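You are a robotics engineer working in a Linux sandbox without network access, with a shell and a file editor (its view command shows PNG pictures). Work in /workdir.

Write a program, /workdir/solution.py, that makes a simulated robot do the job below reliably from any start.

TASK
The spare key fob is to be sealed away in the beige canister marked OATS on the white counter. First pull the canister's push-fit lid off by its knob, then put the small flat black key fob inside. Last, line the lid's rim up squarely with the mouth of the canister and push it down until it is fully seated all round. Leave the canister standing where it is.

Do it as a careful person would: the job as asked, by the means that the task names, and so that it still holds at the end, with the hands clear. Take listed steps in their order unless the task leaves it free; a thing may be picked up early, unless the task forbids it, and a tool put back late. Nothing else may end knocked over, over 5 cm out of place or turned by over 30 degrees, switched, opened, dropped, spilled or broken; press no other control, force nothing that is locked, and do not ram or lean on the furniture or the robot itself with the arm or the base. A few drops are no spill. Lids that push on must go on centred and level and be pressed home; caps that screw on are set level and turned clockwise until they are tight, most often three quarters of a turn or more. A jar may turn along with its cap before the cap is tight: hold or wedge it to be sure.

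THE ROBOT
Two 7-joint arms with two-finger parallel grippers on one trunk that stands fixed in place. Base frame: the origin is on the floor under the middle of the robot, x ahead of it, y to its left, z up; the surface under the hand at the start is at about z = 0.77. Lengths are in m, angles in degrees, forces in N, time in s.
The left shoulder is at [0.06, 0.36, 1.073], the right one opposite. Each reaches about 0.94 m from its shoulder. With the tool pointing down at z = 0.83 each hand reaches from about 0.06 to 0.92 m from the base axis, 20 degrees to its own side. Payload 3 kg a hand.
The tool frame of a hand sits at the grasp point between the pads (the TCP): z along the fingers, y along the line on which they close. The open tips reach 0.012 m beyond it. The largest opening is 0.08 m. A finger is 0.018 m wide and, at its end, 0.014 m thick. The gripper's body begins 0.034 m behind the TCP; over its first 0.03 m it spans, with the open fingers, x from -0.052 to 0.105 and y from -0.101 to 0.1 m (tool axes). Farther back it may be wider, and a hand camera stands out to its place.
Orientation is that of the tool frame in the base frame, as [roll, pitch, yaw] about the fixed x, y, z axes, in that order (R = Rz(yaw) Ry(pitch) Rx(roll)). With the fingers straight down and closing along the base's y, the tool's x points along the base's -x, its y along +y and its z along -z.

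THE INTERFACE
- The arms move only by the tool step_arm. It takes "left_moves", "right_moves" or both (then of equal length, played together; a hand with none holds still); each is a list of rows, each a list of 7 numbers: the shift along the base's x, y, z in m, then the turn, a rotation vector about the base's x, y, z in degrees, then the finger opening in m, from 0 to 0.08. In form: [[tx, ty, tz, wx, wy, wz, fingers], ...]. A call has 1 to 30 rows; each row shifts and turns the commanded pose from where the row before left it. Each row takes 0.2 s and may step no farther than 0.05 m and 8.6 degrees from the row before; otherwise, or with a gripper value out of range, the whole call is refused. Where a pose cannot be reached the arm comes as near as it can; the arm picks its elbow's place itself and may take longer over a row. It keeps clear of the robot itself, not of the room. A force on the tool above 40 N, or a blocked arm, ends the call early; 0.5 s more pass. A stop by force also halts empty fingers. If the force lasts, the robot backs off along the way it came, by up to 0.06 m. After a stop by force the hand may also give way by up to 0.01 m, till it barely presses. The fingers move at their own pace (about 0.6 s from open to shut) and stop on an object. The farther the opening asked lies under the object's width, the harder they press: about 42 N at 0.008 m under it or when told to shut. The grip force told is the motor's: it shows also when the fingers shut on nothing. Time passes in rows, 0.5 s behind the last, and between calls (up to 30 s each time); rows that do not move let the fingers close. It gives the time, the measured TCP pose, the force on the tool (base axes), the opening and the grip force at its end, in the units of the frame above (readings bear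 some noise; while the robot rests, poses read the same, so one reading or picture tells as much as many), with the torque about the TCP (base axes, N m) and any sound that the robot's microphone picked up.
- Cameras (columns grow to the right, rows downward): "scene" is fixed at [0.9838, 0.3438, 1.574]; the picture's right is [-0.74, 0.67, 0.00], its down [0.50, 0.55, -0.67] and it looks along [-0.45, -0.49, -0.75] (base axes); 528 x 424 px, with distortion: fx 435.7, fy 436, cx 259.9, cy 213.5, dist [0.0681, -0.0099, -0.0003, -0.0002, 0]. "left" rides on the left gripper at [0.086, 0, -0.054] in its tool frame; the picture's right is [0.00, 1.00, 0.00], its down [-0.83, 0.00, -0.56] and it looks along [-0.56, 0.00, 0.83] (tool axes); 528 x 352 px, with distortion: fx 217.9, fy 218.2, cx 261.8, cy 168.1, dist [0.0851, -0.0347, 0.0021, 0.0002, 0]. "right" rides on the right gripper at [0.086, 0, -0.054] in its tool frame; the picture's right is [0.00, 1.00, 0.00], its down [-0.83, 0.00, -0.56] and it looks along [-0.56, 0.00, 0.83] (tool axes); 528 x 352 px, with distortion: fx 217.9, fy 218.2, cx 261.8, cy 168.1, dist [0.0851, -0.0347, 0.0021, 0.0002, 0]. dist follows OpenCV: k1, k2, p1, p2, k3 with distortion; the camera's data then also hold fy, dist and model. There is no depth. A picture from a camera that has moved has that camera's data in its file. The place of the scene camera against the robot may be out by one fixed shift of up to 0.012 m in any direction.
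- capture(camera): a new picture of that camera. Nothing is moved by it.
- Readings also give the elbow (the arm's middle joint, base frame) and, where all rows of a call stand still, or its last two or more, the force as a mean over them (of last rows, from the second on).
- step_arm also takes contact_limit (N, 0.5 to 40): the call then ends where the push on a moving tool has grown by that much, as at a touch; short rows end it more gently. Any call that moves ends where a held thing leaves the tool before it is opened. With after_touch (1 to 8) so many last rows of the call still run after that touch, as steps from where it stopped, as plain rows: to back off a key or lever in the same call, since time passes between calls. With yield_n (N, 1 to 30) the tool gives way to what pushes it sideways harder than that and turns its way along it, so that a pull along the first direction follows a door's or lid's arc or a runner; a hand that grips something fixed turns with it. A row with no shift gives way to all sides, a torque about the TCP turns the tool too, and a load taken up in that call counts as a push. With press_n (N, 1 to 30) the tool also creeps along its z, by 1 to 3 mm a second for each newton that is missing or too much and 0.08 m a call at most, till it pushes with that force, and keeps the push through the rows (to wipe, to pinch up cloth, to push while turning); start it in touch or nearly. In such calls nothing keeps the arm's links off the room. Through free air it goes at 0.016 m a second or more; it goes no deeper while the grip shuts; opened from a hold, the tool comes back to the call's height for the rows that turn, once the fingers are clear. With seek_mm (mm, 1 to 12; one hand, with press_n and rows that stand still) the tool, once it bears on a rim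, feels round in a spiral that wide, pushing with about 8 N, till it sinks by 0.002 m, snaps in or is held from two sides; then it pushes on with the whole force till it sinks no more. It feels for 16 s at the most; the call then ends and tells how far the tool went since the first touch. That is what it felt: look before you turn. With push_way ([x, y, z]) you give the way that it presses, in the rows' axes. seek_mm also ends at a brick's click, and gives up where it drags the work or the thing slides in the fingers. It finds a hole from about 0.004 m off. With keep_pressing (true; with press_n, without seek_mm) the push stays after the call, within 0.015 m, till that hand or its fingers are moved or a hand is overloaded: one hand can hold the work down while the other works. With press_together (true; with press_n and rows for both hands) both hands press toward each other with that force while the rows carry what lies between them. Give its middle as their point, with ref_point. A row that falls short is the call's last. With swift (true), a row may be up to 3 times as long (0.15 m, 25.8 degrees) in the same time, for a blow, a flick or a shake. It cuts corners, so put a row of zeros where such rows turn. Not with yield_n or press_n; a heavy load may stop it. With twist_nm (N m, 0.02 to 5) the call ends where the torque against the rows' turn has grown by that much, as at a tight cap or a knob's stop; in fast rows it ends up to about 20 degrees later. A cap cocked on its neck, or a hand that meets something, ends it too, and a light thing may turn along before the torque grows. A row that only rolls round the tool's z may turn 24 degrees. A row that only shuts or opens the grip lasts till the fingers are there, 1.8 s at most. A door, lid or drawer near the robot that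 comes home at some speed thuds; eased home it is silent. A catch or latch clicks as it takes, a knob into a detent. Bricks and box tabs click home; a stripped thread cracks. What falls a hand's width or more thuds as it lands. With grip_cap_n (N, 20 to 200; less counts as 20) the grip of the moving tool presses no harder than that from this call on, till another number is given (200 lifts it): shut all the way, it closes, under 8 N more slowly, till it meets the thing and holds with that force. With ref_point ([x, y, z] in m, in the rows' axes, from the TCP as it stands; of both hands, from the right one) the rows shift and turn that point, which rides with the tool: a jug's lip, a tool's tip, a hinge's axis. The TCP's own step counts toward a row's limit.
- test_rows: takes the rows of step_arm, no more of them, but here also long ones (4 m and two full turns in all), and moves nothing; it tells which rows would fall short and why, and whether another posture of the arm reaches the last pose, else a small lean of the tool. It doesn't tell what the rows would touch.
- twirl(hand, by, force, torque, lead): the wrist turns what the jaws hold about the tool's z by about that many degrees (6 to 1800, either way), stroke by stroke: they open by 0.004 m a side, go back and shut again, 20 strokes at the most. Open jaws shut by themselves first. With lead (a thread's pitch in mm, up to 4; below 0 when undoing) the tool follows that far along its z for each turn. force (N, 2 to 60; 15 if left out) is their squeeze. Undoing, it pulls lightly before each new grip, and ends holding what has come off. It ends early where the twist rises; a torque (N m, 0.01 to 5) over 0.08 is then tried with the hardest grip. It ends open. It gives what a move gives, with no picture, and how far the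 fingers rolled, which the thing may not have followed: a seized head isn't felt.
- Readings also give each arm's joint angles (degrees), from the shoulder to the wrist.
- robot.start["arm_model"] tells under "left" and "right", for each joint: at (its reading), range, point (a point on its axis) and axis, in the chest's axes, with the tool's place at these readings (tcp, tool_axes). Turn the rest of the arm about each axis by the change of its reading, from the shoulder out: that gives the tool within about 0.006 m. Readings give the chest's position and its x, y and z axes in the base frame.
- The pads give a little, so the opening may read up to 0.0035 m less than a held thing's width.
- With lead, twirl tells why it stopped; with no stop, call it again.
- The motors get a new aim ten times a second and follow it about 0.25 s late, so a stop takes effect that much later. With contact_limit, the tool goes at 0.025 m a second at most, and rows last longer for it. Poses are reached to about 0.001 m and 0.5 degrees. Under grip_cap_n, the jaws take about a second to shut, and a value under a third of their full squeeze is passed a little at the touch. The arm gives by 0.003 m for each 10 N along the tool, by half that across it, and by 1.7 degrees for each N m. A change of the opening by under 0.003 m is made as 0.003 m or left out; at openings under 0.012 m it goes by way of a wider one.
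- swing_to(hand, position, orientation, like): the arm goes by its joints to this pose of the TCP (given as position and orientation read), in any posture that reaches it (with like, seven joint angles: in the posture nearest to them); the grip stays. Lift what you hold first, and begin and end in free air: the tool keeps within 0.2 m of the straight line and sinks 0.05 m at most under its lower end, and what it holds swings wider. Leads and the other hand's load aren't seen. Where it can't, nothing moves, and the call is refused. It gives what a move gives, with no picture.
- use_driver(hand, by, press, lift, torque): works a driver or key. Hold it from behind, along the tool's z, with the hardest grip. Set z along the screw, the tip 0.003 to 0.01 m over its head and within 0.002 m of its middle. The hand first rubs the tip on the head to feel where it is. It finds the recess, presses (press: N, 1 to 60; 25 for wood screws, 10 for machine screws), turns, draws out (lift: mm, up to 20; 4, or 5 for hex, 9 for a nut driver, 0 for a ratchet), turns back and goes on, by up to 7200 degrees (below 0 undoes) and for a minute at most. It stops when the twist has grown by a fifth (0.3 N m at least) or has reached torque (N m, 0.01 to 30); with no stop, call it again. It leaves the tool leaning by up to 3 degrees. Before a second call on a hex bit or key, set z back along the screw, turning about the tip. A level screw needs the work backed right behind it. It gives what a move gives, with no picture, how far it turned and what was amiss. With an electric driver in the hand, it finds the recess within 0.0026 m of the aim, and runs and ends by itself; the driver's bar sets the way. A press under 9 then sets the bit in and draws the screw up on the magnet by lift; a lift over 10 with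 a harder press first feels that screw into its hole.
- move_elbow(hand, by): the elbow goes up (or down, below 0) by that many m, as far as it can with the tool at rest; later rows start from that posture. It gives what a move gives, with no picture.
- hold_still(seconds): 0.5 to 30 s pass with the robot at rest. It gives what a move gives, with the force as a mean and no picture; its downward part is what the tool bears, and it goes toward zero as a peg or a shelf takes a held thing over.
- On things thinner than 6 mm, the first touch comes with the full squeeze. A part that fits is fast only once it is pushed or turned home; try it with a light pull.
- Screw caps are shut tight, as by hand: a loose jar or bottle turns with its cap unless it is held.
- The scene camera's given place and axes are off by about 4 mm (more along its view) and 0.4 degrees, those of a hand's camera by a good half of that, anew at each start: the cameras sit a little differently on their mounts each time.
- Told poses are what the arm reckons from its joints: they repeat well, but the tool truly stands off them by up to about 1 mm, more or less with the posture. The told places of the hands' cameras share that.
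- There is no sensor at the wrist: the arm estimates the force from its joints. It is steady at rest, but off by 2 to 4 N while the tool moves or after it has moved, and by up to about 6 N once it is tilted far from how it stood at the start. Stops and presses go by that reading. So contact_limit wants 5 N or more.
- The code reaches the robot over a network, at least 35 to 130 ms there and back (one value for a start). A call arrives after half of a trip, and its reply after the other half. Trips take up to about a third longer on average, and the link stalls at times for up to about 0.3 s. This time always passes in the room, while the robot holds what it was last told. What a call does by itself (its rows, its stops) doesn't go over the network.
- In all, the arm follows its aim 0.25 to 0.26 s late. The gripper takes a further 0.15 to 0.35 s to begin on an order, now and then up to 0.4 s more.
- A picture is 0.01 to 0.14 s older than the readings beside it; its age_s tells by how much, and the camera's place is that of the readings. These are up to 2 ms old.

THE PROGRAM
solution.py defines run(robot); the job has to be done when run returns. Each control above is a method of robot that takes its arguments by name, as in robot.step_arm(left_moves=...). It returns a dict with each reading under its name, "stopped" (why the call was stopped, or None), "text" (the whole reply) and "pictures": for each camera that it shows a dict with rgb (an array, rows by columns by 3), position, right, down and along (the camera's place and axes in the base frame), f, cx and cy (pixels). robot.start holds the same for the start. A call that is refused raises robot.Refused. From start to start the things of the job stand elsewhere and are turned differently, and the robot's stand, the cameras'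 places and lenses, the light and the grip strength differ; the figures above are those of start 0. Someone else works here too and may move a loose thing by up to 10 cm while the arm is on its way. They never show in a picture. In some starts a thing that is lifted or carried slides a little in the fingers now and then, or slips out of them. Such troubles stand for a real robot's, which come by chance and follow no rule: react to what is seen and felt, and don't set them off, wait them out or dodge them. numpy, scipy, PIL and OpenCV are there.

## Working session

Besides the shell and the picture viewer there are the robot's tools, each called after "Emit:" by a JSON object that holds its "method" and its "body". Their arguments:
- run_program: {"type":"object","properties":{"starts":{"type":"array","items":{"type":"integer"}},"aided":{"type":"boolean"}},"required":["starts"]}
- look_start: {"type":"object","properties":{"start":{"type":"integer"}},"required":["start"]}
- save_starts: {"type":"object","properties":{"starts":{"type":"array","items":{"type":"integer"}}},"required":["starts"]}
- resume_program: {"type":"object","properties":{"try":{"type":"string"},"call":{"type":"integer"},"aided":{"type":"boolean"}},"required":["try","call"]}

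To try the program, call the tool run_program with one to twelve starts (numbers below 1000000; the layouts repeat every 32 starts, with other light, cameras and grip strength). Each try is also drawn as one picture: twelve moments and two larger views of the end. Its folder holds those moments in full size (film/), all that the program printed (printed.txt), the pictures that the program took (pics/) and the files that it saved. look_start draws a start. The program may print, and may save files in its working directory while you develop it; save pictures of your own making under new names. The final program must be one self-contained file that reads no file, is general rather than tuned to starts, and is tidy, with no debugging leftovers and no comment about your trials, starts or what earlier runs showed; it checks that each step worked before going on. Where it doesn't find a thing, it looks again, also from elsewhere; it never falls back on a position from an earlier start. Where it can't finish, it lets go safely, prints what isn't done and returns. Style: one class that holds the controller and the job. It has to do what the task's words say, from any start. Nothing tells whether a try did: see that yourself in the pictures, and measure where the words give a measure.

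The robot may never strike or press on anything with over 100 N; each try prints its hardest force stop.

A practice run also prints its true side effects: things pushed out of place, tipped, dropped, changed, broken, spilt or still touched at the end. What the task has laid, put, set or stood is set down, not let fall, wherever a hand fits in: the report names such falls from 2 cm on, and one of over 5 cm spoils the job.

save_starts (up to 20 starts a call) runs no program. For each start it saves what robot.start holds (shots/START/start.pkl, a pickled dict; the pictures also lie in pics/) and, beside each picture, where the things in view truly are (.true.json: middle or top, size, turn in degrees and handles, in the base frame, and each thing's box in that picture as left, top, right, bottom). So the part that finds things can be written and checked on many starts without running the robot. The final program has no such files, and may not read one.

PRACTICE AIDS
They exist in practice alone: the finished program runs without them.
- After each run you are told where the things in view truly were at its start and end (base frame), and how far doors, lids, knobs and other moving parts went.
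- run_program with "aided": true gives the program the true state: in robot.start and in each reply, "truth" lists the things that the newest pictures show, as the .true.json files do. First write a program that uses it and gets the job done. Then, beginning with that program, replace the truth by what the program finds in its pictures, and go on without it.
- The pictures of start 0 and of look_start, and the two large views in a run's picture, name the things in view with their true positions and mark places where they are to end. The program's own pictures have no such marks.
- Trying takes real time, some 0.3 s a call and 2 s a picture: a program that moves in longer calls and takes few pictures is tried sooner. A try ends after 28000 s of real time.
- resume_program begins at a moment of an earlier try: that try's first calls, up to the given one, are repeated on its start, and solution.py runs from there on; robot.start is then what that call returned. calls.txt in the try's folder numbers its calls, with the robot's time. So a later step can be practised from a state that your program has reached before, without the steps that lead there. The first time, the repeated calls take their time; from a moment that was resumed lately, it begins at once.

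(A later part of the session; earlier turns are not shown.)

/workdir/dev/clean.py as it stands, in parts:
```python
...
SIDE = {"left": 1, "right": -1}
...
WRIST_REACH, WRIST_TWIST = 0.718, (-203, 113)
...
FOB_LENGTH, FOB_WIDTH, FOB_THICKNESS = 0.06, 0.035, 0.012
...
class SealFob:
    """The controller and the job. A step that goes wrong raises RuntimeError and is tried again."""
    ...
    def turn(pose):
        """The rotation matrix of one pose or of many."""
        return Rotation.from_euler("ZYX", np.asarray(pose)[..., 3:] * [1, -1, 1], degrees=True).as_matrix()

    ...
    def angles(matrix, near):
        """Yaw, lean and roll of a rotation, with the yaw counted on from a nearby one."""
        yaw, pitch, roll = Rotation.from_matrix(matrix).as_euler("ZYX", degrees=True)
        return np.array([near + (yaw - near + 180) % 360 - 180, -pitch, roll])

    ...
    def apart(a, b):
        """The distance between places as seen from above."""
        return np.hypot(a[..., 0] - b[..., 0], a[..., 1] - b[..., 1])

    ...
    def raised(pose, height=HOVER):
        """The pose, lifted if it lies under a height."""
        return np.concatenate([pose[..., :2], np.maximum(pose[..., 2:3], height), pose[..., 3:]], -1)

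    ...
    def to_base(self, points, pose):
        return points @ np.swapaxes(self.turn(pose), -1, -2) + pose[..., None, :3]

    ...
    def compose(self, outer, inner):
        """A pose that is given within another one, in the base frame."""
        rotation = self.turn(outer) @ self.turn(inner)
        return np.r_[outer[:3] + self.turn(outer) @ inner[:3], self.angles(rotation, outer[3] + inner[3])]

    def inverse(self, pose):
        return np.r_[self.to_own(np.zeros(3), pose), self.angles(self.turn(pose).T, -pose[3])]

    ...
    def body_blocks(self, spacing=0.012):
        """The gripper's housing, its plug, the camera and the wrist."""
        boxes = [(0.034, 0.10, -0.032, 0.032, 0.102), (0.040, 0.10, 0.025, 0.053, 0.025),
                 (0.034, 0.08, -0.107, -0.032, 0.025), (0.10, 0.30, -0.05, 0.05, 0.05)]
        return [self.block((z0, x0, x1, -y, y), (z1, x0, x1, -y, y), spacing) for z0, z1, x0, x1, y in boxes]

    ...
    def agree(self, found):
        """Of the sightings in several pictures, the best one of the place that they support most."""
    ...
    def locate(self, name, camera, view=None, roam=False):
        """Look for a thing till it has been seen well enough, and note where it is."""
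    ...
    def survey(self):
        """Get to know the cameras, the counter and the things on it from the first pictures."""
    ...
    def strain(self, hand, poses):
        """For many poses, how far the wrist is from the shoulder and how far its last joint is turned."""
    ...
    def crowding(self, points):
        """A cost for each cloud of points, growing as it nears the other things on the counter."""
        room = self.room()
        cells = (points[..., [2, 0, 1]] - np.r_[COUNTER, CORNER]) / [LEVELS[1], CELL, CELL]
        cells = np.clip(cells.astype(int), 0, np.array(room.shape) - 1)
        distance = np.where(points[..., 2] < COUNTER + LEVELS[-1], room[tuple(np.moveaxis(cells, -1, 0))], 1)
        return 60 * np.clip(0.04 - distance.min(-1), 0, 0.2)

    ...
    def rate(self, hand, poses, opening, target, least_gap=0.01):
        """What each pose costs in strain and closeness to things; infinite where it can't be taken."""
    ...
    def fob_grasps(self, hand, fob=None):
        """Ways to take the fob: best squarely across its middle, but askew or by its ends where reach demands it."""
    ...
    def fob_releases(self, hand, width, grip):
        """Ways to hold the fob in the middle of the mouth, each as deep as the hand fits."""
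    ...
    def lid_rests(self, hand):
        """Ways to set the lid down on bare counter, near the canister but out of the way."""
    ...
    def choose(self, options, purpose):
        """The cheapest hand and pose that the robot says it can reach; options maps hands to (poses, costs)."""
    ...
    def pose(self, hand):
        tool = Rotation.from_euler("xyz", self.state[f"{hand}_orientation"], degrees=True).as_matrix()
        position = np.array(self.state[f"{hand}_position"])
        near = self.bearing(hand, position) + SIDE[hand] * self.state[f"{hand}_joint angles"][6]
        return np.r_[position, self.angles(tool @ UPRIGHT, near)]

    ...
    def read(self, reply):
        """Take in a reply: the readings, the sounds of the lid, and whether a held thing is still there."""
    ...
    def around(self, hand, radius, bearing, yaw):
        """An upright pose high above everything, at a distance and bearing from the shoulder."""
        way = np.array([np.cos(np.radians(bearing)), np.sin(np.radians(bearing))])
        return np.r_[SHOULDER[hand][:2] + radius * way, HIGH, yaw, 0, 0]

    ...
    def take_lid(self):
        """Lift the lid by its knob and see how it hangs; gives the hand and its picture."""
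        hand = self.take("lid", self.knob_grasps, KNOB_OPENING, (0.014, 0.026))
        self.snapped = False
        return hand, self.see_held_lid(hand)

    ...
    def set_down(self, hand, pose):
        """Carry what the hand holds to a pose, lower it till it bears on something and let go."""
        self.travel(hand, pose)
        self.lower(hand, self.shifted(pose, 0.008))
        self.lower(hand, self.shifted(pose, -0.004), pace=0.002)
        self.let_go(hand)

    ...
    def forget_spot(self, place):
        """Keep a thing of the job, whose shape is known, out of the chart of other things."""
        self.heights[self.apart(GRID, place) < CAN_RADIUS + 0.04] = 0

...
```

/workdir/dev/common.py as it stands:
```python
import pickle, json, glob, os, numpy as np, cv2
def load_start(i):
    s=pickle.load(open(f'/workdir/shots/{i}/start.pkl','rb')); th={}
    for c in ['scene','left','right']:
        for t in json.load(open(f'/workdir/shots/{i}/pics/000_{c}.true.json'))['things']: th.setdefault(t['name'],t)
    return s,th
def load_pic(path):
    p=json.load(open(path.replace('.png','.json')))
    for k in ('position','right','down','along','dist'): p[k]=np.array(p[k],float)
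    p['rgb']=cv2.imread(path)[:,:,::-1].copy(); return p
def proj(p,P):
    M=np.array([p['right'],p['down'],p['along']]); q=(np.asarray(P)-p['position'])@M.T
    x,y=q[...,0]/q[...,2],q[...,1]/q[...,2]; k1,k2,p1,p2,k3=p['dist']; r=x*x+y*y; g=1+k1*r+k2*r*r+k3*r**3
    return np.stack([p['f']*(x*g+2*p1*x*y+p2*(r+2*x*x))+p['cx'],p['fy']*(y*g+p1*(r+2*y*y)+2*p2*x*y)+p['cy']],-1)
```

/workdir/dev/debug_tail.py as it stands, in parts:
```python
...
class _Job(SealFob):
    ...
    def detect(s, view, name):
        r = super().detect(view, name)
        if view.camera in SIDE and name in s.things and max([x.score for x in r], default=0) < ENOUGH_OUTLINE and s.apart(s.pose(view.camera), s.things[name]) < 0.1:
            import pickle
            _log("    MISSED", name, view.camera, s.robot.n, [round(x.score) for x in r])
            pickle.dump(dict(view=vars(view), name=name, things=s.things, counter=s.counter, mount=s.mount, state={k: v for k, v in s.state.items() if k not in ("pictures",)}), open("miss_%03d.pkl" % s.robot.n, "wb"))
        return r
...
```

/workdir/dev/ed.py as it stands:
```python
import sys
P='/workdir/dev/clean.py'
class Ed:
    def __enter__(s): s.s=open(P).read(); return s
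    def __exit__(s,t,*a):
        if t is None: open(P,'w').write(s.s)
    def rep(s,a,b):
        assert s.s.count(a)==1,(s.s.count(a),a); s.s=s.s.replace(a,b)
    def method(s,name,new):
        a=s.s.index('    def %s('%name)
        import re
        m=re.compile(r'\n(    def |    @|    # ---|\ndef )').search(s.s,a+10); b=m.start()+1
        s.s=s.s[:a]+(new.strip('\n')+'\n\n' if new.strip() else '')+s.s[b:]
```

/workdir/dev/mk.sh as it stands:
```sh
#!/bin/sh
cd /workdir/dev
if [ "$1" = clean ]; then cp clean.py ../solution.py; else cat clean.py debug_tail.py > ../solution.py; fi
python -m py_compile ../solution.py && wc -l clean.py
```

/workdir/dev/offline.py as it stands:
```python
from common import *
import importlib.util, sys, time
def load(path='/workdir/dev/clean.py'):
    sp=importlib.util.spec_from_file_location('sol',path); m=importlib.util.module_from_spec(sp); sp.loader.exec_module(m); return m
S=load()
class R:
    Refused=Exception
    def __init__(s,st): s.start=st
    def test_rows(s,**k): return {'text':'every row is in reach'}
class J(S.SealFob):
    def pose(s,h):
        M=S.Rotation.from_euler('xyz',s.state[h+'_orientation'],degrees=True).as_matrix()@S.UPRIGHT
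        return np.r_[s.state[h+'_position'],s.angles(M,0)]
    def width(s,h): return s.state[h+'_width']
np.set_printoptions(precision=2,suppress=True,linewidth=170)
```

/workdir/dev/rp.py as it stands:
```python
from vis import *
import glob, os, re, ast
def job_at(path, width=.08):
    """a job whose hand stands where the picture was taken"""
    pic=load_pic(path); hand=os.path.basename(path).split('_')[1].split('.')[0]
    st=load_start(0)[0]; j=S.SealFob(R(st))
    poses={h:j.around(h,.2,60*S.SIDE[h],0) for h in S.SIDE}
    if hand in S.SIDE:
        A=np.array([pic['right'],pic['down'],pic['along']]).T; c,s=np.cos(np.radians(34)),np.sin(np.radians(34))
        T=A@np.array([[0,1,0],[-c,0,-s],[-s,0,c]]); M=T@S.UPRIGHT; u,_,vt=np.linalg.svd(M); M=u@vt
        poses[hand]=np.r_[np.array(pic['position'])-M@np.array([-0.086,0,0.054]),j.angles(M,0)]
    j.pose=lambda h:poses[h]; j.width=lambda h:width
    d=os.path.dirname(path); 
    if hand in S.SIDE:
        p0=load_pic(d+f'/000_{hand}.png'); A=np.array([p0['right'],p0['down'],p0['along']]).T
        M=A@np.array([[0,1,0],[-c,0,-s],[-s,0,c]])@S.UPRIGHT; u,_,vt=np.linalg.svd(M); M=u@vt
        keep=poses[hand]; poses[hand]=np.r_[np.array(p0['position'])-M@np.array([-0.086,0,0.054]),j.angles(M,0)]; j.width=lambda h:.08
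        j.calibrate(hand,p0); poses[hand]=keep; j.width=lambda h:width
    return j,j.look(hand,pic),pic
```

```bash
cd /workdir; python - <<'EOF'
import glob,re,numpy as np
for d in sorted(glob.glob('runs/0*_start*')):
    try: L=open(d+'/log.txt').read().splitlines()
    except: continue
    for i,l in enumerate(L):
        if 'TROUBLE' in l and 'fob slipped' in l:
            poses=[re.search(r'\[(\S+) (\S+) (\S+)\|(\S+) (\S+) (\S+)\] F',k) for k in L[max(0,i-8):i]]
            poses=[np.array(m.groups(),float) for m in poses if m]
            nxt=[re.search(r'see fob \w+ \w+ \[(\S+) (\S+)',k) for k in L[i:i+40]]; nxt=[m for m in nxt if m]
            if len(poses)>1 and nxt:
                p=np.array(nxt[0].groups(),float)
                print(d[5:],'prev',np.round(poses[-2],2).tolist(),'at',np.round(poses[-1],2).tolist(),'-> %.3f m'%np.linalg.norm(p-poses[-1][:2]))
EOF
cat runs/036_start283/printed.txt; sed -n 20,100p runs/036_start283/calls.txt | tr '\n' ';'
```

```text
010_start10 prev [0.71, 0.05, 0.8, -93.8, -0.3, 0.0] at [0.71, 0.05, 0.9, -94.3, 0.4, 0.1] -> 0.010 m
010_start20 prev [0.88, 0.08, 0.8, 109.3, -45.0, -0.4] at [0.88, 0.08, 0.87, 109.8, -45.1, 0.1] -> 0.004 m
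010_start20 prev [0.88, 0.09, 0.8, 113.8, -42.0, 0.1] at [0.88, 0.09, 0.87, 113.8, -41.9, 0.2] -> 0.010 m
010_start21 prev [0.9, 0.12, 0.8, -161.3, -38.9, 0.1] at [0.9, 0.12, 0.87, -161.4, -38.9, 0.1] -> 0.006 m
010_start21 prev [0.91, 0.12, 0.8, -162.5, -42.2, -0.1] at [0.91, 0.12, 0.9, -161.7, -42.0, 0.3] -> 0.006 m
010_start27 prev [0.9, 0.13, 0.8, -169.9, -35.7, 0.0] at [0.91, 0.13, 0.81, -169.9, -35.8, 0.0] -> 0.008 m
013_start21 prev [0.88, 0.17, 0.8, -161.5, -26.7, -0.2] at [0.88, 0.17, 0.99, -161.5, -26.8, 0.0] -> 0.005 m
014_start12 prev [0.79, -0.0, 0.78, 34.0, 5.8, -0.0] at [0.79, -0.01, 0.8, 34.6, 6.3, -0.2] -> 0.006 m
014_start13 prev [0.79, -0.02, 0.8, -22.6, 15.0, 0.3] at [0.79, -0.02, 0.89, -22.6, 14.9, 0.2] -> 0.002 m
014_start7 prev [0.82, 0.05, 0.8, -17.4, 11.7, -0.1] at [0.82, 0.05, 0.88, -17.3, 11.8, -0.1] -> 0.013 m
015_start53 prev [0.9, 0.12, 0.8, -161.1, -39.0, -0.0] at [0.9, 0.12, 0.88, -160.7, -39.1, -0.1] -> 0.004 m
016_start33 prev [0.6, -0.01, 0.8, 130.4, -30.2, -0.1] at [0.6, -0.01, 0.94, 130.5, -30.2, -0.1] -> 0.018 m
016_start36 prev [0.73, 0.03, 0.8, -12.8, 0.1, 0.1] at [0.73, 0.03, 0.87, -12.8, -0.0, 0.0] -> 0.004 m
016_start39 prev [0.82, 0.05, 0.8, -17.3, 8.9, 0.1] at [0.82, 0.05, 0.95, -17.9, 9.2, 0.0] -> 0.005 m
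017_start65 prev [0.71, -0.01, 0.99, -27.5, -0.2, 0.2] at [0.65, -0.06, 0.99, -29.8, 0.1, -0.0] -> 0.037 m
017_start66 prev [0.86, 0.12, 0.8, 124.7, -38.7, -0.1] at [0.86, 0.12, 0.95, 124.3, -38.8, 0.0] -> 0.005 m
019_start88 prev [0.77, 0.04, 0.8, 44.8, 9.0, -0.3] at [0.77, 0.04, 0.87, 44.8, 9.0, -0.2] -> 0.009 m
019_start88 prev [0.78, 0.04, 0.8, 52.5, 12.1, -0.3] at [0.78, 0.04, 0.87, 52.5, 12.2, -0.3] -> 0.008 m
019_start88 prev [0.78, 0.03, 0.78, 46.6, 9.0, 0.0] at [0.78, 0.03, 0.8, 46.6, 9.0, -0.1] -> 0.004 m
019_start88 prev [0.85, 0.02, 0.8, 216.2, -29.6, 0.2] at [0.85, 0.02, 0.93, 216.2, -30.1, 0.3] -> 0.016 m
025_start219 prev [0.74, 0.02, 0.8, -82.5, -0.2, -0.2] at [0.74, 0.02, 0.91, -83.0, 0.2, 0.0] -> 0.004 m
Trouble: the fob slipped from the fingers.
Trouble: the fob slipped from the fingers.
Trouble: there is no clear way to reach the fob.
Trouble: there is no clear way to reach the fob.
Trouble: there is no clear way to reach the fob.
Trouble: there is no clear way to reach the fob.
Trouble: there is no clear way to reach the fob.
Trouble: there is no clear way to reach the fob.
Trouble: there is no clear way to reach the fob.
Trouble: there is no clear way to reach the fob.
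Trouble: there is no clear way to reach the fob.
Trouble: there is no clear way to reach the fob.
Not done: the fob is not in the canister; the lid is not pressed home.
20 33.6 s step_arm;21 36.0 s step_arm;22 36.1 s capture;23 45.3 s step_arm;24 45.4 s test_rows;25 52.1 s step_arm;26 53.1 s step_arm;27 53.2 s capture;28 53.7 s test_rows;29 54.8 s step_arm;30 54.9 s capture;31 61.7 s step_arm;32 63.5 s step_arm;33 63.6 s capture;34 65.3 s step_arm;35 65.3 s capture;36 66.6 s step_arm;37 68.2 s step_arm;38 70.0 s step_arm;39 72.6 s step_arm;40 74.2 s hold_still;41 80.8 s step_arm;42 82.4 s step_arm;43 82.5 s capture;44 82.8 s capture;45 83.0 s capture;46 83.2 s capture;47 83.5 s capture;48 83.7 s capture;49 91.0 s test_rows;50 99.4 s step_arm;51 100.5 s step_arm;52 100.6 s capture;53 108.2 s step_arm;54 110.2 s step_arm;55 110.3 s capture;56 112.0 s step_arm;57 112.1 s capture;58 113.4 s step_arm;59 115.0 s step_arm;60 116.8 s step_arm;61 119.4 s step_arm;62 119.5 s test_rows;63 123.3 s step_arm;64 124.9 s hold_still;65 129.0 s step_arm;66 129.1 s capture;67 129.4 s capture;68 129.7 s capture;69 129.9 s test_rows;70 132.7 s step_arm;71 132.8 s capture;72 133.1 s capture;73 140.8 s hold_still;74 143.6 s step_arm;75 143.7 s capture;76 144.1 s capture;77 144.3 s capture;78 144.6 s test_rows;79 147.3 s step_arm;80 147.4 s capture;81 147.6 s capture;82 155.2 s hold_still;83 158.7 s step_arm;84 158.8 s capture;85 159.1 s capture;86 159.3 s capture;87 159.6 s test_rows;88 163.2 s step_arm;89 164.7 s step_arm;90 164.8 s capture;91 165.1 s capture;92 173.4 s hold_still;93 176.9 s step_arm;94 177.0 s capture;95 177.3 s capture;96 177.5 s capture;97 177.8 s test_rows;98 180.6 s step_arm;99 180.7 s capture;100 180.9 s capture;
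```

```bash
cd /workdir/dev; cat > t_carry.py <<'EOF'
import sys,glob,json
from rp import *
d=glob.glob('/workdir/runs/%s'%sys.argv[1])[0]
n=int(d.split('start')[1]); T=load_start(n%32)[1]
print({k:np.round(v['centre'],3).tolist() for k,v in T.items()})
for p in sorted(glob.glob(d+'/pics/*.png')):
    k=int(os.path.basename(p)[:3])
    if int(sys.argv[2])<=k<=int(sys.argv[3]) and 'scene' not in p:
        j,v,pic=job_at(p); h=v.camera; f=j.agree([j.detect(v,'fob')])
        print(os.path.basename(p),np.round(j.pose(h),3).tolist(),None if f is None else np.round(f.pose[:4],3).tolist())
EOF
python t_carry.py 036_start283 30 72; ls ../runs/036_start283/film
```

```text
{'canister': [0.759, -0.133, 0.837], 'key fob': [0.905, 0.135, 0.776], 'lid': [0.759, -0.133, 0.913]}
034_left.png [0.9, 0.132, 0.989, -162.704, -35.528, -0.099] [0.904, 0.135, 0.776, 27.329]
037_left.png [0.894, 0.133, 0.991, -162.551, -32.869, 0.15] [0.904, 0.135, 0.776, 27.316]
041_left.png [0.894, 0.133, 0.811, -162.574, -32.877, 0.117] [0.904, 0.135, 0.775, 27.332]
043_left.png [0.894, 0.132, 0.787, -162.564, -32.873, 0.12] None
054_right.png [0.481, -0.36, 1.202, 24.848, 0.064, -0.182] None
055_right.png [0.481, -0.36, 1.202, 24.847, 0.067, -0.183] None
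056_left.png [0.481, 0.362, 1.2, -24.781, 0.452, -0.202] None
057_right.png [0.481, -0.36, 1.202, 24.847, 0.067, -0.183] None
058_left.png [0.481, 0.362, 1.2, -24.781, 0.452, -0.202] None
065_left.png [0.907, 0.138, 0.991, -174.032, -35.983, 0.245] [0.906, 0.14, 0.776, 185.195]
069_left.png [0.907, 0.141, 0.81, -174.477, -35.987, 0.292] [0.905, 0.14, 0.775, 5.359]
071_left.png [0.906, 0.143, 0.787, -174.504, -35.993, 0.285] None
00_0s.png
01_18s.png
02_34s.png
03_62s.png
04_81s.png
05_99s.png
06_115s.png
07_141s.png
08_177s.png
09_221s.png
10_251s.png
11_287s.png
```

```bash
cd /workdir; cat > solution.py <<'EOF'
def run(robot):
    print(robot.start["text"][:900])
EOF
```

```text
(no output)
```

Emit:
{"method": "resume_program", "body": {"try": "036_start283", "call": 63, "aided": true}}

```text
start 283: the program ran to its end; ended at 123 s after 0 calls; force stops 0; side effects: none; picture: runs/039_start283/film.png
truly, at the start (base frame, m): canister middle [0.759, -0.133, 0.837], turned -130.0 degrees; key fob middle [0.905, 0.135, 0.776], turned 28.0 degrees; lid middle [0.759, -0.133, 0.913], turned -130.0 degrees; power bank middle [0.644, -0.382, 0.778], turned -133.0 degrees; plant stake middle [0.545, -0.29, 0.772], turned -132.0 degrees; paper towel roll middle [0.933, -0.24, 0.918], turned -135.0 degrees
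truly, at the end (base frame, m): 
truly, parts that move: litter bin lid turns from 0 (shut) to 80 (open) degrees: -0 at the start, -0 to -0 on the way, -0 at the end; litter bin clasp turns from 0 (shut) to 80 (open) degrees: -0 at the start, -0 to -0 on the way, -0 at the end
time_s: 123.3
left_position: [0.8006, -0.0496, 0.9907]
left_orientation: [159.1, 11.2, 100.2]
left_wrist_force: [0.7, -1.3, -0.1]
left_wrist_torque: [-0.01, 0.15, 0.01]
left_width: 0.0
left_grip_force: 23.6
left_joint angles: [42.4, 52.7, -21.5, 60.3, 14.9, 46.5, -53.4]
left_elbow: [0.3001, 0.181, 1.2031]
right_position: [0.4806, -0.36, 1.2005]
right_orientation: [-179.9, -0.1, -155.3]
right_wrist_force: [1.2, 0.2, -1.3]
right_wrist_torque: [-0.07, 0.48, 0.16]
right_width: 0.0254
right_grip_force: 0.1
right_joint angles: [-0.6, -25.2, 0.5, 125.3, 0.1, 79.9, -24.8]
right_elbow: [-0.0001, -0.3589, 1.394]
left joints allow a turn about the tool's z of: [170.0, -180.0]
chest position: [0.0002, 0.0002, 1.073]
chest axes: [[1.0, 0.0, -0.0001], [0.0, 1.0, 0.0], [0.0001, 0.0, 1.0]]
heard: thud
stopped in row 16 (left hand): the held thing left the tool; the commanded pose is now the measured one
```

```bash
cd /workdir/dev; ./mk.sh clean
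```

```text
1070 clean.py
```

```bash
cd /workdir/dev; cat ../runs/035_start276/printed.txt; sed -n 21,70p ../runs/035_start276/calls.txt | awk '{printf "%s:%s ", $1, substr($4,1,4)}'; echo; python t_carry.py 035_start276 22 80; python - <<'EOF'
from vis import *
import numpy as np
r=[]
for n in range(32):
    T=load_start(n)[1]
    r.append(np.hypot(*(np.array(T['canister']['centre'][:2])-[0.933,-0.24])))
print(np.round(sorted(r),3)[:8])
EOF
```

```text
Trouble: there is no clear way to reach the fob.
Done: the fob is in the canister and the lid is pressed home.
21:capt 22:step 23:test 24:step 25:capt 26:step 27:step 28:capt 29:hold 30:step 31:capt 32:capt 33:capt 34:capt 35:capt 36:capt 37:test 38:step 39:capt 40:step 41:step 42:capt 43:step 44:capt 45:step 46:step 47:step 48:step 49:step 50:step 51:step 52:step 53:capt 54:test 55:step 56:capt 57:step 58:step 59:capt 60:step 61:capt 62:step 63:step 64:step 65:step 66:test 67:step 68:capt 69:step 70:capt 
{'canister': [0.781, -0.105, 0.837], 'key fob': [0.875, 0.079, 0.776], 'power bank': [0.643, -0.382, 0.778], 'plant stake': [0.544, -0.29, 0.772], 'lid': [0.781, -0.105, 0.913], 'trash bag box': [0.774, -0.562, 0.842], 'paper towel roll': [0.933, -0.24, 0.918], 'pack of folded trash bags': [0.774, -0.562, 0.828]}
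026_right.png [0.602, -0.139, 0.991, 19.932, 9.102, -0.166] None
031_left.png [0.883, 0.079, 0.993, -49.062, 20.162, 20.061] [0.877, 0.076, 0.776, 79.751]
035_left.png [0.886, 0.081, 0.809, -49.021, 20.163, 20.113] None
039_right.png [0.481, -0.358, 1.201, 25.336, 0.231, 0.236] None
040_right.png [0.481, -0.358, 1.201, 25.338, 0.229, 0.239] None
041_left.png [0.482, 0.357, 1.201, -25.204, 0.269, 0.009] [0.869, 0.011, 0.776, 77.14]
042_right.png [0.481, -0.358, 1.201, 25.338, 0.229, 0.239] None
043_left.png [0.482, 0.357, 1.201, -25.203, 0.273, 0.01] [0.869, 0.011, 0.776, 77.118]
048_left.png [0.874, 0.037, 0.99, -61.595, 19.923, 19.801] [0.87, 0.012, 0.776, 79.306]
052_left.png [0.878, 0.038, 0.81, -59.721, 20.285, 19.874] [0.871, 0.01, 0.775, 79.245]
054_left.png [0.878, 0.034, 0.8, -59.891, 20.235, 20.411] [0.871, 0.01, 0.775, 79.553]
065_left.png [0.75, 0.035, 0.99, -60.1, 20.152, 20.066] [0.741, 0.012, 0.776, 79.31]
069_left.png [0.744, 0.024, 0.991, -100.628, 3.533, 0.291] [0.74, 0.012, 0.776, 79.345]
073_left.png [0.745, 0.024, 0.811, -100.556, 3.175, 0.028] [0.74, 0.012, 0.775, 79.374]
075_left.png [0.744, 0.023, 0.785, -100.537, 3.169, 0.047] [0.74, 0.011, 0.775, 79.366]
[0.17 0.19 0.19 0.2  0.2  0.2  0.21 0.22]
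```

```bash
cd /workdir/dev; python - <<'EOF'
from ed import Ed
with Ed() as e:
    e.rep("ATTEMPTS = 12","ATTEMPTS = 20")
    e.rep("tolerance = np.maximum(0.0007 * view.focal[0] / distance, 0.8)","tolerance = np.maximum(0.001 * view.focal[0] / distance, 0.8)")
    e.rep('''                before = self.things[name]
                shift = (self.locate(name, hand).pose - before) * [1, 1, name == "lid", name == "fob", 0, 0]
''','''                before, seen = self.things[name], self.locate(name, hand)
                if seen.camera != hand and self.apart(seen.pose, before) < 0.025:
                    self.things[name] = before  # A distant camera can confirm a place, but not improve on it.
                shift = (self.things[name] - before) * [1, 1, name == "lid", name == "fob", 0, 0]
''')
    e.method("route",'''
    def route(self, hand, goal):
        """The way to above a pose: up and across, with big turns made near the robot and the fob carried level."""
        here = self.pose(hand)
        way = [self.raised(here)]
        if self.held is None and abs(goal[3] - here[3]) > 60:
            for pose in (here, goal):
                bearing = self.bearing(hand, pose)
                twist = np.clip(SIDE[hand] * (pose[3] - bearing), WRIST_TWIST[0] + 10, WRIST_TWIST[1] - 10)
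                way.append(self.around(hand, 0.46, bearing, bearing + SIDE[hand] * twist))
        elif self.held and self.held.name == "fob" and self.apart(here, goal) > 0.05:
            level = self.raised(np.r_[goal[:3], here[3:]])
            turning = self.between(level, self.raised(goal), 6)
            body = self.to_base(np.concatenate(self.body_blocks(0.03)), turning)
            if np.isfinite(self.rate(hand, turning, FOB_WIDTH, "fob")).all() and self.crowding(body).max() < 1.5:
                way.append(level)
        return [*way, self.raised(goal)]
''')
EOF
cat offline.py | head -40
```

```text
from common import *
import importlib.util, sys, time
def load(path='/workdir/dev/clean.py'):
    sp=importlib.util.spec_from_file_location('sol',path); m=importlib.util.module_from_spec(sp); sp.loader.exec_module(m); return m
S=load()
class R:
    Refused=Exception
    def __init__(s,st): s.start=st
    def test_rows(s,**k): return {'text':'every row is in reach'}
class J(S.SealFob):
    def pose(s,h):
        M=S.Rotation.from_euler('xyz',s.state[h+'_orientation'],degrees=True).as_matrix()@S.UPRIGHT
        return np.r_[s.state[h+'_position'],s.angles(M,0)]
    def width(s,h): return s.state[h+'_width']
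np.set_printoptions(precision=2,suppress=True,linewidth=170)
```

```bash
cd /workdir/dev; python - <<'EOF'
from ed import Ed
with Ed() as e:
    e.method("rows",'''
    def path(self, poses, pace, turn_pace):
        """The poses with even steps between them, on which a hand tilts directly while it spins about itself."""
        way = np.array(poses)
        spins = Rotation.from_euler("z", way[:, 3:4], degrees=True)
        way = np.c_[way[:, :4], (Rotation.from_matrix(self.turn(way)) * spins.inv()).as_rotvec(degrees=True)]
        steps = way[:1]
        for here, there in zip(way, way[1:]):
            shift, spin, tilt = map(np.linalg.norm, np.split(there - here, [3, 4]))
            count = int(max(shift / pace, (spin + tilt) / turn_pace)) + 1
            steps = np.r_[steps, np.linspace(here, there, count + 1)[1:]]
        frames = Rotation.from_rotvec(steps[:, 4:], True) * Rotation.from_euler("z", steps[:, 3:4], True)
        return np.c_[steps[:, :3], [self.angles(frame, yaw) for frame, yaw in zip(frames.as_matrix(), steps[:, 3])]]

    def rows(self, hand, poses, pace, turn_pace=8.0):
        """Rows from where the hand really is through the poses."""
        path = self.path([self.pose(hand), *poses], pace, turn_pace)
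        frames = Rotation.from_matrix(self.turn(path))
        turns = (frames[1:] * frames[:-1].inv()).as_rotvec(degrees=True)
        return np.c_[np.diff(path[:, :3], axis=0), turns, np.full(len(turns), self.opening[hand])].tolist()
''')
    e.rep("turning = self.between(level, self.raised(goal), 6)","turning = self.path([level, self.raised(goal)], 0.05, 20)")
    e.rep('''            hand, view = self.take_lid()
            self.locate("canister", hand, view)
            self.set_down(*self.choose({hand: self.lid_rests(hand)}, "set the lid down"))
            if self.locate("lid", hand).form != "lying":
                raise RuntimeError("the lid is not lying on the counter")
''','''            hand, view = self.take_lid()
            self.locate("canister", hand, view)
            self.lay_lid_down(hand)
''')
    e.rep('''    def open_canister(self):
''','''    def lay_lid_down(self, hand):
        self.set_down(*self.choose({hand: self.lid_rests(hand)}, "set the lid down"))
        if self.locate("lid", hand).form != "lying":
            raise RuntimeError("the lid is not lying on the counter")

    def open_canister(self):
''')
    e.rep('''        hand, _ = self.take_lid()
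        for _ in range(3):
''','''        hand, _ = self.take_lid()
        if abs(self.things["lid"][4:]).max() > 8:
            # Held askew, the lid would hide the mouth from the camera; taken off the counter, it hangs level.
            self.lay_lid_down(hand)
            hand, _ = self.take_lid()
        for _ in range(3):
''')
EOF
cat > t_rows.py <<'EOF'
from offline import *
O=load('/workdir/dev/final_v3.py')
st=load_start(0)[0]; a=S.SealFob(R(st)); b=O.SealFob(R(st)); rng=np.random.default_rng(0); worst=0
for i in range(300):
    P=[np.r_[rng.uniform(.4,.9),rng.uniform(-.4,.4),rng.uniform(.8,1.2),rng.uniform(-220,220),rng.uniform(-58,36),rng.uniform(-40,40)] for _ in range(rng.integers(1,4))]
    if i%10==0: P.append(P[-1].copy())
    ra,rb=np.array(a.rows('left',P,.03)),np.array(b.rows('left',P,.03)); assert ra.shape==rb.shape; worst=max(worst,abs(ra-rb).max())
print(worst)
EOF
python t_rows.py; awk 'length>120' clean.py | wc -l; ls *.py | tr '\n' ' '; grep -h "held lid" ../runs/02*/log.txt ../runs/01[5-9]*/log.txt | python -c "
import sys,re,numpy as np
t=[max(abs(float(x)) for x in re.search(r'\|\S+ (\S+) (\S+)\]',l).groups()) for l in sys.stdin]
print(len(t),np.percentile(t,[50,90,97,99,100]))"
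```

```text
1.4432899320127035e-13
0
bare.py bundle.py clean.py col.py common.py crop.py debug_tail.py e1.py e2.py e3.py e30.py e31.py e32.py e33.py e4.py e5.py ed.py fault_tail.py final_v1.py final_v2.py final_v3.py inside_tiles.py miss.py mont.py offline.py pad.py pops.py pp.py prof.py reach.py rp.py seat.py slips.py summ.py summ2.py t219.py t243.py t243b.py t274.py t_cal.py t_carry.py t_cov.py t_det.py t_f.py t_far.py t_fob.py t_g.py t_map.py t_mc.py t_plan.py t_reach.py t_reg.py t_rows.py t_sh.py t_x.py tile.py trace.py trace2.py verify.py verify2.py vis.py xbase.py 209 [0.4   1.42  4.376 5.092 7.2  ]
```

```bash
cd /workdir/dev; python miss.py 038_start274 | cut -c1-140; head -30 t_det.py; cat > t_level.py <<'EOF'
from offline import *
from types import SimpleNamespace
for n in range(32):
    st,T=load_start(n); j=J(R(st)); j.survey()
    if 'fob' not in j.things or 'lid' not in j.things: print(n,'not found'); continue
    j.forget_spot(j.things['canister']); j.things['lid']=np.r_[.4,-.6,S.KNOB_LYING,0,0,0]
    o={h:j.fob_grasps(h) for h in S.SIDE}; h=min(o,key=lambda h:o[h][1].min())
    if not np.isfinite(o[h][1].min()): print(n,'drag'); continue
    g=o[h][0][o[h][1].argmin()]; j.pose=lambda hand,g=g:j.raised(g)
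    grip=j.compose(j.inverse(g),j.things['fob']); j.held=SimpleNamespace(name='fob',hand=h,grip=grip,origin=g)
    p,c=j.fob_releases(h,.035,grip); r=p[c.argmin()]; way=j.route(h,r)
    tilt=np.degrees(np.arccos(j.turn(j.compose(r,grip))[2,2]))
    print(n,h,'grasp',g[3:5].round(),'release',r[3:5].round(),'fob tilt %.0f'%tilt,'LEVEL' if len(way)==3 else 'direct')
EOF
python t_level.py
```

```text
008.pkl [ 0.98  0.2   0.78 57.67  0.    0.  ] [ 0.98  0.2   0.77 57.17 -0.    0.  ] 0.82 209 142.16477300045872 [142, 142, 142] [1.3 0.2 0.4
027.pkl [ 0.98  0.2   0.78 57.13 -0.    0.  ] [ 0.98  0.2   0.77 57.25 -0.    0.  ] 0.86 228 169.55254229574604 [170, 170, 170, 170] [1.3 0.
046.pkl [ 0.98  0.2   0.78 57.86 -0.    0.  ] [ 0.98  0.2   0.77 57.17 -0.    0.01] 0.87 230 172.4043983336325 [172, 172, 172] [1.3 0.2 0.4]
064.pkl [ 0.98  0.2   0.78 57.65  0.    0.  ] [ 0.98  0.2   0.77 57.09 -0.    0.  ] 0.84 209 148.30319797852127 [148, 148, 148, 148] [1.3 0.
081.pkl [ 0.98  0.2   0.78 57.68  0.    0.  ] [ 0.98  0.2   0.77 57.2  -0.    0.  ] 0.89 224 178.8946563450496 [179, 179, 179] [1.3 0.2 0.4]
100.pkl [ 0.98  0.2   0.78 57.16 -0.    0.  ] [ 0.98  0.2   0.77 57.32  0.    0.  ] 0.87 233 175.6211224180958 [176, 176, 176] [1.3 0.2 0.4]
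from offline import *
names={'lid':'lid','fob':'key fob'}
t0=time.time()
for i in map(int,sys.argv[1:]) if len(sys.argv)>1 else range(32):
    s,th=load_start(i); j=J(R(s))
    for h in S.SIDE: j.calibrate(h,s['pictures'][h])
    line=f'{i:2d}'; V={cam:j.look(cam,s['pictures'][cam]) for cam in ('right','left','scene')}; B=''; j.chart(V.values())
    for n in ('lid','canister','fob'):
        if n!='canister': line+=' |'
        F=[j.detect(v,n) for v in V.values()]; c=np.array(th[names.get(n,n)]['centre'])
        for cam,d in zip(V,F):
            ok=lambda g:np.hypot(*(g.pose[:2]-c[:2]))<.03 and g.form in('closed','flat','loose')
            good=[(np.hypot(*(g.pose[:2]-c[:2]))*1000,g.form[0],g.score) for g in d if ok(g)]
            if n!='canister': line+=' '+('%2.0f%s%3.0f'%max(good,key=lambda g:g[2]) if good else '  --  ')
            for g in d:
                if not ok(g): B+=' %s%s(%.2f %.2f)%.0f'%(g.form,cam[0].upper(),*g.pose[:2],g.score)
        g=j.agree(F)
        if n!='canister': line+=' =>%2.0f'%(np.hypot(*(g.pose[:2]-c[:2]))*1000) if g else ' NONE'
        if n=='lid' and g: j.things['lid']=g.pose
        if n=='canister': j.things['canister']=np.r_[j.things['lid'][:2],S.RIM,0,0,0]
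    print(line,B[:80])
print(time.time()-t0)
0 left grasp [-72.  15.] release [-37.   4.] fob tilt 11 LEVEL
1 left grasp [-18.  -3.] release [-43.   0.] fob tilt 3 direct
2 left grasp [-66.   3.] release [-48.   0.] fob tilt 3 LEVEL
3 right grasp [32.  0.] release [24.  0.] fob tilt 0 LEVEL
4 right grasp [-13.   3.] release [-5.  0.] fob tilt 3 LEVEL
5 right grasp [68.  0.] release [50.  0.] fob tilt 0 LEVEL
6 right grasp [85. 12.] release [77. -4.] fob tilt 16 LEVEL
7 left grasp [-18.  12.] release [-20.   0.] fob tilt 12 LEVEL
8 left grasp [-69.  18.] release [-34.   4.] fob tilt 14 LEVEL
9 left grasp [-116.    6.] release [-119.    0.] fob tilt 6 LEVEL
10 left grasp [-93.   0.] release [-35.   4.] fob tilt 4 direct
11 right grasp [-80.   0.] release [13.  0.] fob tilt 0 LEVEL
12 right grasp [36.  6.] release [26.  0.] fob tilt 6 LEVEL
13 right grasp [-23.  15.] release [-22.   0.] fob tilt 15 LEVEL
14 left grasp [-47.  18.] release [-33.  28.] fob tilt 10 direct
15 left grasp [-59.  12.] release [-42.   4.] fob tilt 8 LEVEL
16 left grasp [103. -33.] release [-36.  16.] fob tilt 49 direct
17 left grasp [37.  0.] release [-36.   0.] fob tilt 0 LEVEL
18 left grasp [-133.  -42.] release [-35.   4.] fob tilt 46 LEVEL
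19 left grasp [123. -45.] release [-32.  24.] fob tilt 69 direct
20 left grasp [111. -45.] release [-33.  24.] fob tilt 69 direct
21 left grasp [-161.  -39.] release [-31.  12.] fob tilt 51 LEVEL
22 right grasp [227.   0.] release [31.  0.] fob tilt 0 direct
23 right grasp [57. 18.] release [10.  4.] fob tilt 14 LEVEL
24 right grasp [216. -27.] release [-5.  0.] fob tilt 27 direct
25 left grasp [-75.   0.] release [-41.   0.] fob tilt 0 LEVEL
26 left grasp [-27.  15.] release [-46.  20.] fob tilt 5 LEVEL
27 left grasp [-152.  -42.] release [-35.  20.] fob tilt 62 direct
28 left grasp [-16.   0.] release [-29.   0.] fob tilt 0 LEVEL
29 left grasp [-11.  -3.] release [-51.   0.] fob tilt 3 LEVEL
30 left grasp [-13.   9.] release [-41.   8.] fob tilt 1 LEVEL
31 right grasp [-77.   0.] release [14.  0.] fob tilt 0 LEVEL
```

```bash
cd /workdir/dev; cat > t_level2.py <<'EOF'
from offline import *
from types import SimpleNamespace
for n in (1,10,14,16,18,19,20,21,22,24,27):
    st,T=load_start(n); j=J(R(st)); j.survey()
    j.forget_spot(j.things['canister']); j.things['lid']=np.r_[.4,-.6,S.KNOB_LYING,0,0,0]
    o={h:j.fob_grasps(h) for h in S.SIDE}; h=min(o,key=lambda h:o[h][1].min())
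    g=o[h][0][o[h][1].argmin()]; j.pose=lambda hand,g=g:j.raised(g)
    grip=j.compose(j.inverse(g),j.things['fob']); j.held=SimpleNamespace(name='fob',hand=h,grip=grip,origin=g)
    p,c=j.fob_releases(h,.035,grip); r=p[c.argmin()]
    for keep in (0,1):
        level=j.raised(np.r_[r[:3],g[3]+keep*(j.bearing(h,r)-j.bearing(h,g)),g[4:]]); t=j.path([level,j.raised(r)],.05,20)
        sp,tw=j.strain(h,t); cr=j.crowding(j.to_base(np.concatenate(j.body_blocks(0.03)),t))
        print(n,keep,'span %.3f twist %.0f..%.0f crowd %.1f (goal %.1f)'%(sp.max(),tw.min(),tw.max(),cr.max(),cr[-1]), end=' | ')
    d=j.path([j.raised(g),j.raised(r)],.05,20); print('direct crowd %.1f'%j.crowding(j.to_base(np.concatenate(j.body_blocks(0.03)),d)).max())
EOF
python t_level2.py
```

```text
1 0 span 0.655 twist 0..25 crowd 2.2 (goal 1.6) | 1 1 span 0.656 twist 0..11 crowd 1.9 (goal 1.6) | direct crowd 2.2
10 0 span 0.720 twist -58..0 crowd 0.0 (goal 0.0) | 10 1 span 0.720 twist -67..0 crowd 0.0 (goal 0.0) | direct crowd 0.0
14 0 span 0.729 twist -16..0 crowd 0.0 (goal 0.0) | 14 1 span 0.736 twist -35..0 crowd 0.5 (goal 0.0) | direct crowd 0.0
16 0 span 0.696 twist -0..116 crowd 0.0 (goal 0.0) | 16 1 span 0.696 twist -0..108 crowd 0.0 (goal 0.0) | direct crowd 0.0
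18 0 span 0.694 twist -76..-0 crowd 0.0 (goal 0.0) | 18 1 span 0.690 twist -87..-0 crowd 0.0 (goal 0.0) | direct crowd 0.0
19 0 span 0.698 twist 0..120 crowd 0.0 (goal 0.0) | 19 1 span 0.698 twist 0..108 crowd 0.0 (goal 0.0) | direct crowd 0.0
20 0 span 0.692 twist 0..107 crowd 1.5 (goal 0.0) | 20 1 span 0.692 twist 0..98 crowd 1.4 (goal 0.0) | direct crowd 0.4
21 0 span 0.702 twist -100..0 crowd 0.0 (goal 0.0) | 21 1 span 0.702 twist -113..0 crowd 0.0 (goal 0.0) | direct crowd 0.0
22 0 span 0.588 twist -206..-10 crowd 0.0 (goal 0.0) | 22 1 span 0.588 twist -201..-10 crowd 0.0 (goal 0.0) | direct crowd 0.0
24 0 span 0.641 twist -218..20 crowd 2.6 (goal 0.1) | 24 1 span 0.641 twist -201..20 crowd 2.6 (goal 0.1) | direct crowd 2.9
27 0 span 0.718 twist -97..0 crowd 2.1 (goal 0.0) | 27 1 span 0.703 twist -106..0 crowd 1.7 (goal 0.0) | direct crowd 0.0
```

```bash
cd /workdir/dev; cat > t_level3.py <<'EOF'
from offline import *
from types import SimpleNamespace
print({k:v.get('size') for k,v in load_start(20)[1].items()})
for n in range(32):
    st,T=load_start(n); j=J(R(st)); j.survey()
    j.forget_spot(j.things['canister']); j.things['lid']=np.r_[.4,-.6,S.KNOB_LYING,0,0,0]
    o={h:j.fob_grasps(h) for h in S.SIDE}; h=min(o,key=lambda h:o[h][1].min())
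    g=o[h][0][o[h][1].argmin()]; j.pose=lambda hand,g=g:j.raised(g)
    grip=j.compose(j.inverse(g),j.things['fob']); j.held=SimpleNamespace(name='fob',hand=h,grip=grip,origin=g)
    p,c=j.fob_releases(h,.035,grip); r=p[c.argmin()]
    level=j.raised(np.r_[r[:3],g[3]+(j.bearing(h,r)-j.bearing(h,g)),g[4:]]); out=''
    for t in (j.path([level,j.raised(r)],.05,10),j.path([j.raised(g),j.raised(r)],.05,10)):
        B=j.to_base(np.concatenate(j.body_blocks(0.012)),t); cr=j.crowding(B).max()
        P=B.reshape(-1,3); rad=np.hypot(P[:,0]-.933,P[:,1]+.24)-.06; d=np.hypot(np.maximum(rad,0),np.maximum(P[:,2]-1.07,0)).min()
        out+=' crowd %.1f true %.3f |'%(cr,d)
    if 'crowd 0.0' not in out[:12]: print(n,out)
EOF
python t_level3.py
```

```text
{'canister': [0.106, 0.106, 0.135], 'key fob': [0.06, 0.035, 0.012], 'power bank': [0.068, 0.14, 0.016], 'plant stake': [0.2, 0.004, 0.004], 'lid': [0.112, 0.112, 0.044], 'trash bag box': [0.215, 0.285, 0.145], 'paper towel roll': [0.124, 0.124, 0.28], 'pack of folded trash bags': [0.2, 0.27, 0.108]}
1  crowd 2.2 true 0.240 | crowd 2.6 true 0.240 |
6  crowd 1.2 true 0.121 | crowd 0.6 true 0.113 |
11  crowd 0.7 true 0.004 | crowd 0.0 true 0.048 |
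14  crowd 0.8 true 0.089 | crowd 0.0 true 0.102 |
20  crowd 1.5 true 0.070 | crowd 0.4 true 0.093 |
24  crowd 2.6 true 0.032 | crowd 3.1 true 0.029 |
27  crowd 1.5 true 0.067 | crowd 0.0 true 0.111 |
```

```bash
cd /workdir/dev; python - <<'EOF'
from ed import Ed
with Ed() as e:
    e.method("route",'''
    def route(self, hand, goal):
        """The way to above a pose: straight up and across.

        An empty hand makes its big turns near the robot; the fob is carried level and tipped on arrival.
        """
        here = self.pose(hand)
        way = [self.raised(here)]
        if self.held is None and abs(goal[3] - here[3]) > 60:
            for pose in (here, goal):
                bearing = self.bearing(hand, pose)
                twist = np.clip(SIDE[hand] * (pose[3] - bearing), WRIST_TWIST[0] + 10, WRIST_TWIST[1] - 10)
                way.append(self.around(hand, 0.46, bearing, bearing + SIDE[hand] * twist))
        elif self.held and self.held.name == "fob" and abs(goal[4] - here[4]) > 20:
            swing = self.bearing(hand, goal) - self.bearing(hand, here)
            level = self.raised(np.r_[goal[:3], here[3] + swing, here[4:]])
            tipping = self.path([level, self.raised(goal)], 0.05, 20)
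            body = self.to_base(np.concatenate(self.body_blocks(0.03)), tipping)
            if np.isfinite(self.rate(hand, tipping, FOB_WIDTH, "fob")).all() and self.crowding(body).max() < 2:
                way.append(level)
        return [*way, self.raised(goal)]
''')
EOF
python t_level.py | grep -v "tilt [0-9] \|tilt 1[0-9] "; python t_det.py 2>&1 | cut -c1-130; ./mk.sh
```

```text
16 left grasp [103. -33.] release [-36.  16.] fob tilt 49 LEVEL
18 left grasp [-133.  -42.] release [-35.   4.] fob tilt 46 LEVEL
19 left grasp [123. -45.] release [-32.  24.] fob tilt 69 LEVEL
20 left grasp [111. -45.] release [-33.  24.] fob tilt 69 LEVEL
21 left grasp [-161.  -39.] release [-31.  12.] fob tilt 51 LEVEL
24 right grasp [216. -27.] release [-5.  0.] fob tilt 27 direct
27 left grasp [-152.  -42.] release [-35.  20.] fob tilt 62 LEVEL
 0 |  1c208   --    7c172 => 1 |  1f 37  3f 83  6f 96 => 3 
 1 |  2c212  3c227 10c211 => 3 |  3f 53  2f 96 13f118 => 2  flatR(1.00 -0.42)23
 2 |  2c168  6c218 11c182 => 6 |   --    4f 68  9f106 => 4 
 3 |  1c185  2c193  4c245 => 2 |  2f 67  2f 78  7f123 => 2  flatR(1.00 -0.42)24
 4 |  2c197  2c194 11c171 => 2 |  5f 83  2f 65 14f103 => 5 
 5 |  2c161  2c252 16c194 => 2 |  4f 74  1f 81 11f120 => 1 
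 6 |  2c182  2c225  4c171 => 2 |  4f 77  2f 69  4f 99 => 4 
 7 |  2c162  1c240 19c181 => 1 |  3f 65  1f 65 20f108 => 3 
 8 |  2c191  1c204  8c181 => 1 |  3f 76  1f 60  5f108 => 3 
 9 |  1c202  4c203 16c214 => 4 |   --    2f 72 18f115 => 2 
10 |  0c182  1c111  3c214 => 0 |  3f 73  3f 74  3f116 => 3 
11 |   --    4c213  2c255 => 4 |  2f 90  2f 85  5f122 => 2 
12 |  2c183  2c103  7l109 => 2 |  5f 46  4f 71  7f110 => 4 
13 |  2c156  4c204  2c189 => 4 |  2f 33  2f 66  1f113 => 2 
14 |  2c159  5c204  7c192 => 5 |  4f 67  1f 66  8f 95 => 4 
15 |  2c173  2c159  7c167 => 2 |  4f 77  3f 72  8f105 => 4 
16 |  2c225  3c209 12c186 => 2 |   --    4f 72 13f109 => 4 
17 |  1c213  4c298  6c288 => 4 |  3f 78  3f 79  7f 87 => 3 
18 |  3c147  1c194  1c183 => 1 |  7f 59  1f 67  3f114 => 1 
19 |  2c167  4c175   --   => 4 |   --    4f 61 12f116 => 4 
20 |  1c136  1c 93  5c237 => 1 |  1f 42  4f 63  2f 94 => 4 
21 |  1c178  1c204  5c150 => 1 |  1f 58  2f 60  5f100 => 2 
22 |  2c195  2c126  1c174 => 2 |   --    4f 80  4f 88 => 4 
23 |  2c159  1c115  2c181 => 2 |  3f 73  3f 73  5f 97 => 3 
24 |  1c147  1c245 15c186 => 1 |  4f 50  1f 75 12f108 => 1  flatL(0.96 -0.52)20 flatS(0.80 -0.56)28 flatS(0.80 -0.56)28
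25 |  2c182  2c232 10c193 => 2 |  1f 77  2f 67 11f103 => 1  flatS(0.78 -0.44)35
26 |  3c146   --   11c255 => 3 |  4f 78  3f 60 12f112 => 4 
27 |  2c144  6c 89 12c145 => 2 |  3f 32 11f 59 13f 89 =>11 
28 |  2c174  2c237  6c146 => 2 |  2f 79  3f 63  8f 93 => 2 
29 |  2c164  2c214   --   => 2 |  3f 67  3f 76  4f 71 => 3  flatL(0.97 -0.44)18 flatL(0.97 -0.44)18
30 |  2c161  1c109   --   => 2 |  6f 66  3f 59 13f110 => 6 
31 |  3c150  2c157 11c167 => 2 |  3f 79  2f 89 12f 72 => 2 
64.19796943664551
1094 clean.py
```

Emit:
{"method": "resume_program", "body": {"try": "035_start274", "call": 30}}

```text
start 274: the program ran to its end; ended at 351 s after 153 calls; force stops 0; side effects: none; picture: runs/040_start274/film.png
truly, at the start (base frame, m): canister middle [0.703, -0.083, 0.837], turned 169.0 degrees; key fob middle [0.899, 0.22, 0.776], turned 57.0 degrees; lid middle [0.703, -0.083, 0.913], turned 169.0 degrees; plant stake middle [0.544, -0.29, 0.772], turned -132.0 degrees; power bank middle [0.643, -0.382, 0.778], turned -133.0 degrees; paper towel roll middle [0.933, -0.24, 0.918], turned -135.0 degrees
truly, at the end (base frame, m): canister middle [0.703, -0.083, 0.837], turned 169.0 degrees; key fob middle [0.702, -0.084, 0.78], turned 36.0 degrees; plant stake middle [0.544, -0.29, 0.772], turned -132.0 degrees
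truly, parts that move: litter bin lid turns from 0 (shut) to 80 (open) degrees: -0 at the start, -0 to -0 on the way, -0 at the end; litter bin clasp turns from 0 (shut) to 80 (open) degrees: -0 at the start, -0 to -0 on the way, -0 at the end
Trouble: the fob slipped from the fingers.
Trouble: the fob slipped from the fingers.
Done: the fob is in the canister and the lid is pressed home.
calls 150 sim 351.2 cpu 55
```

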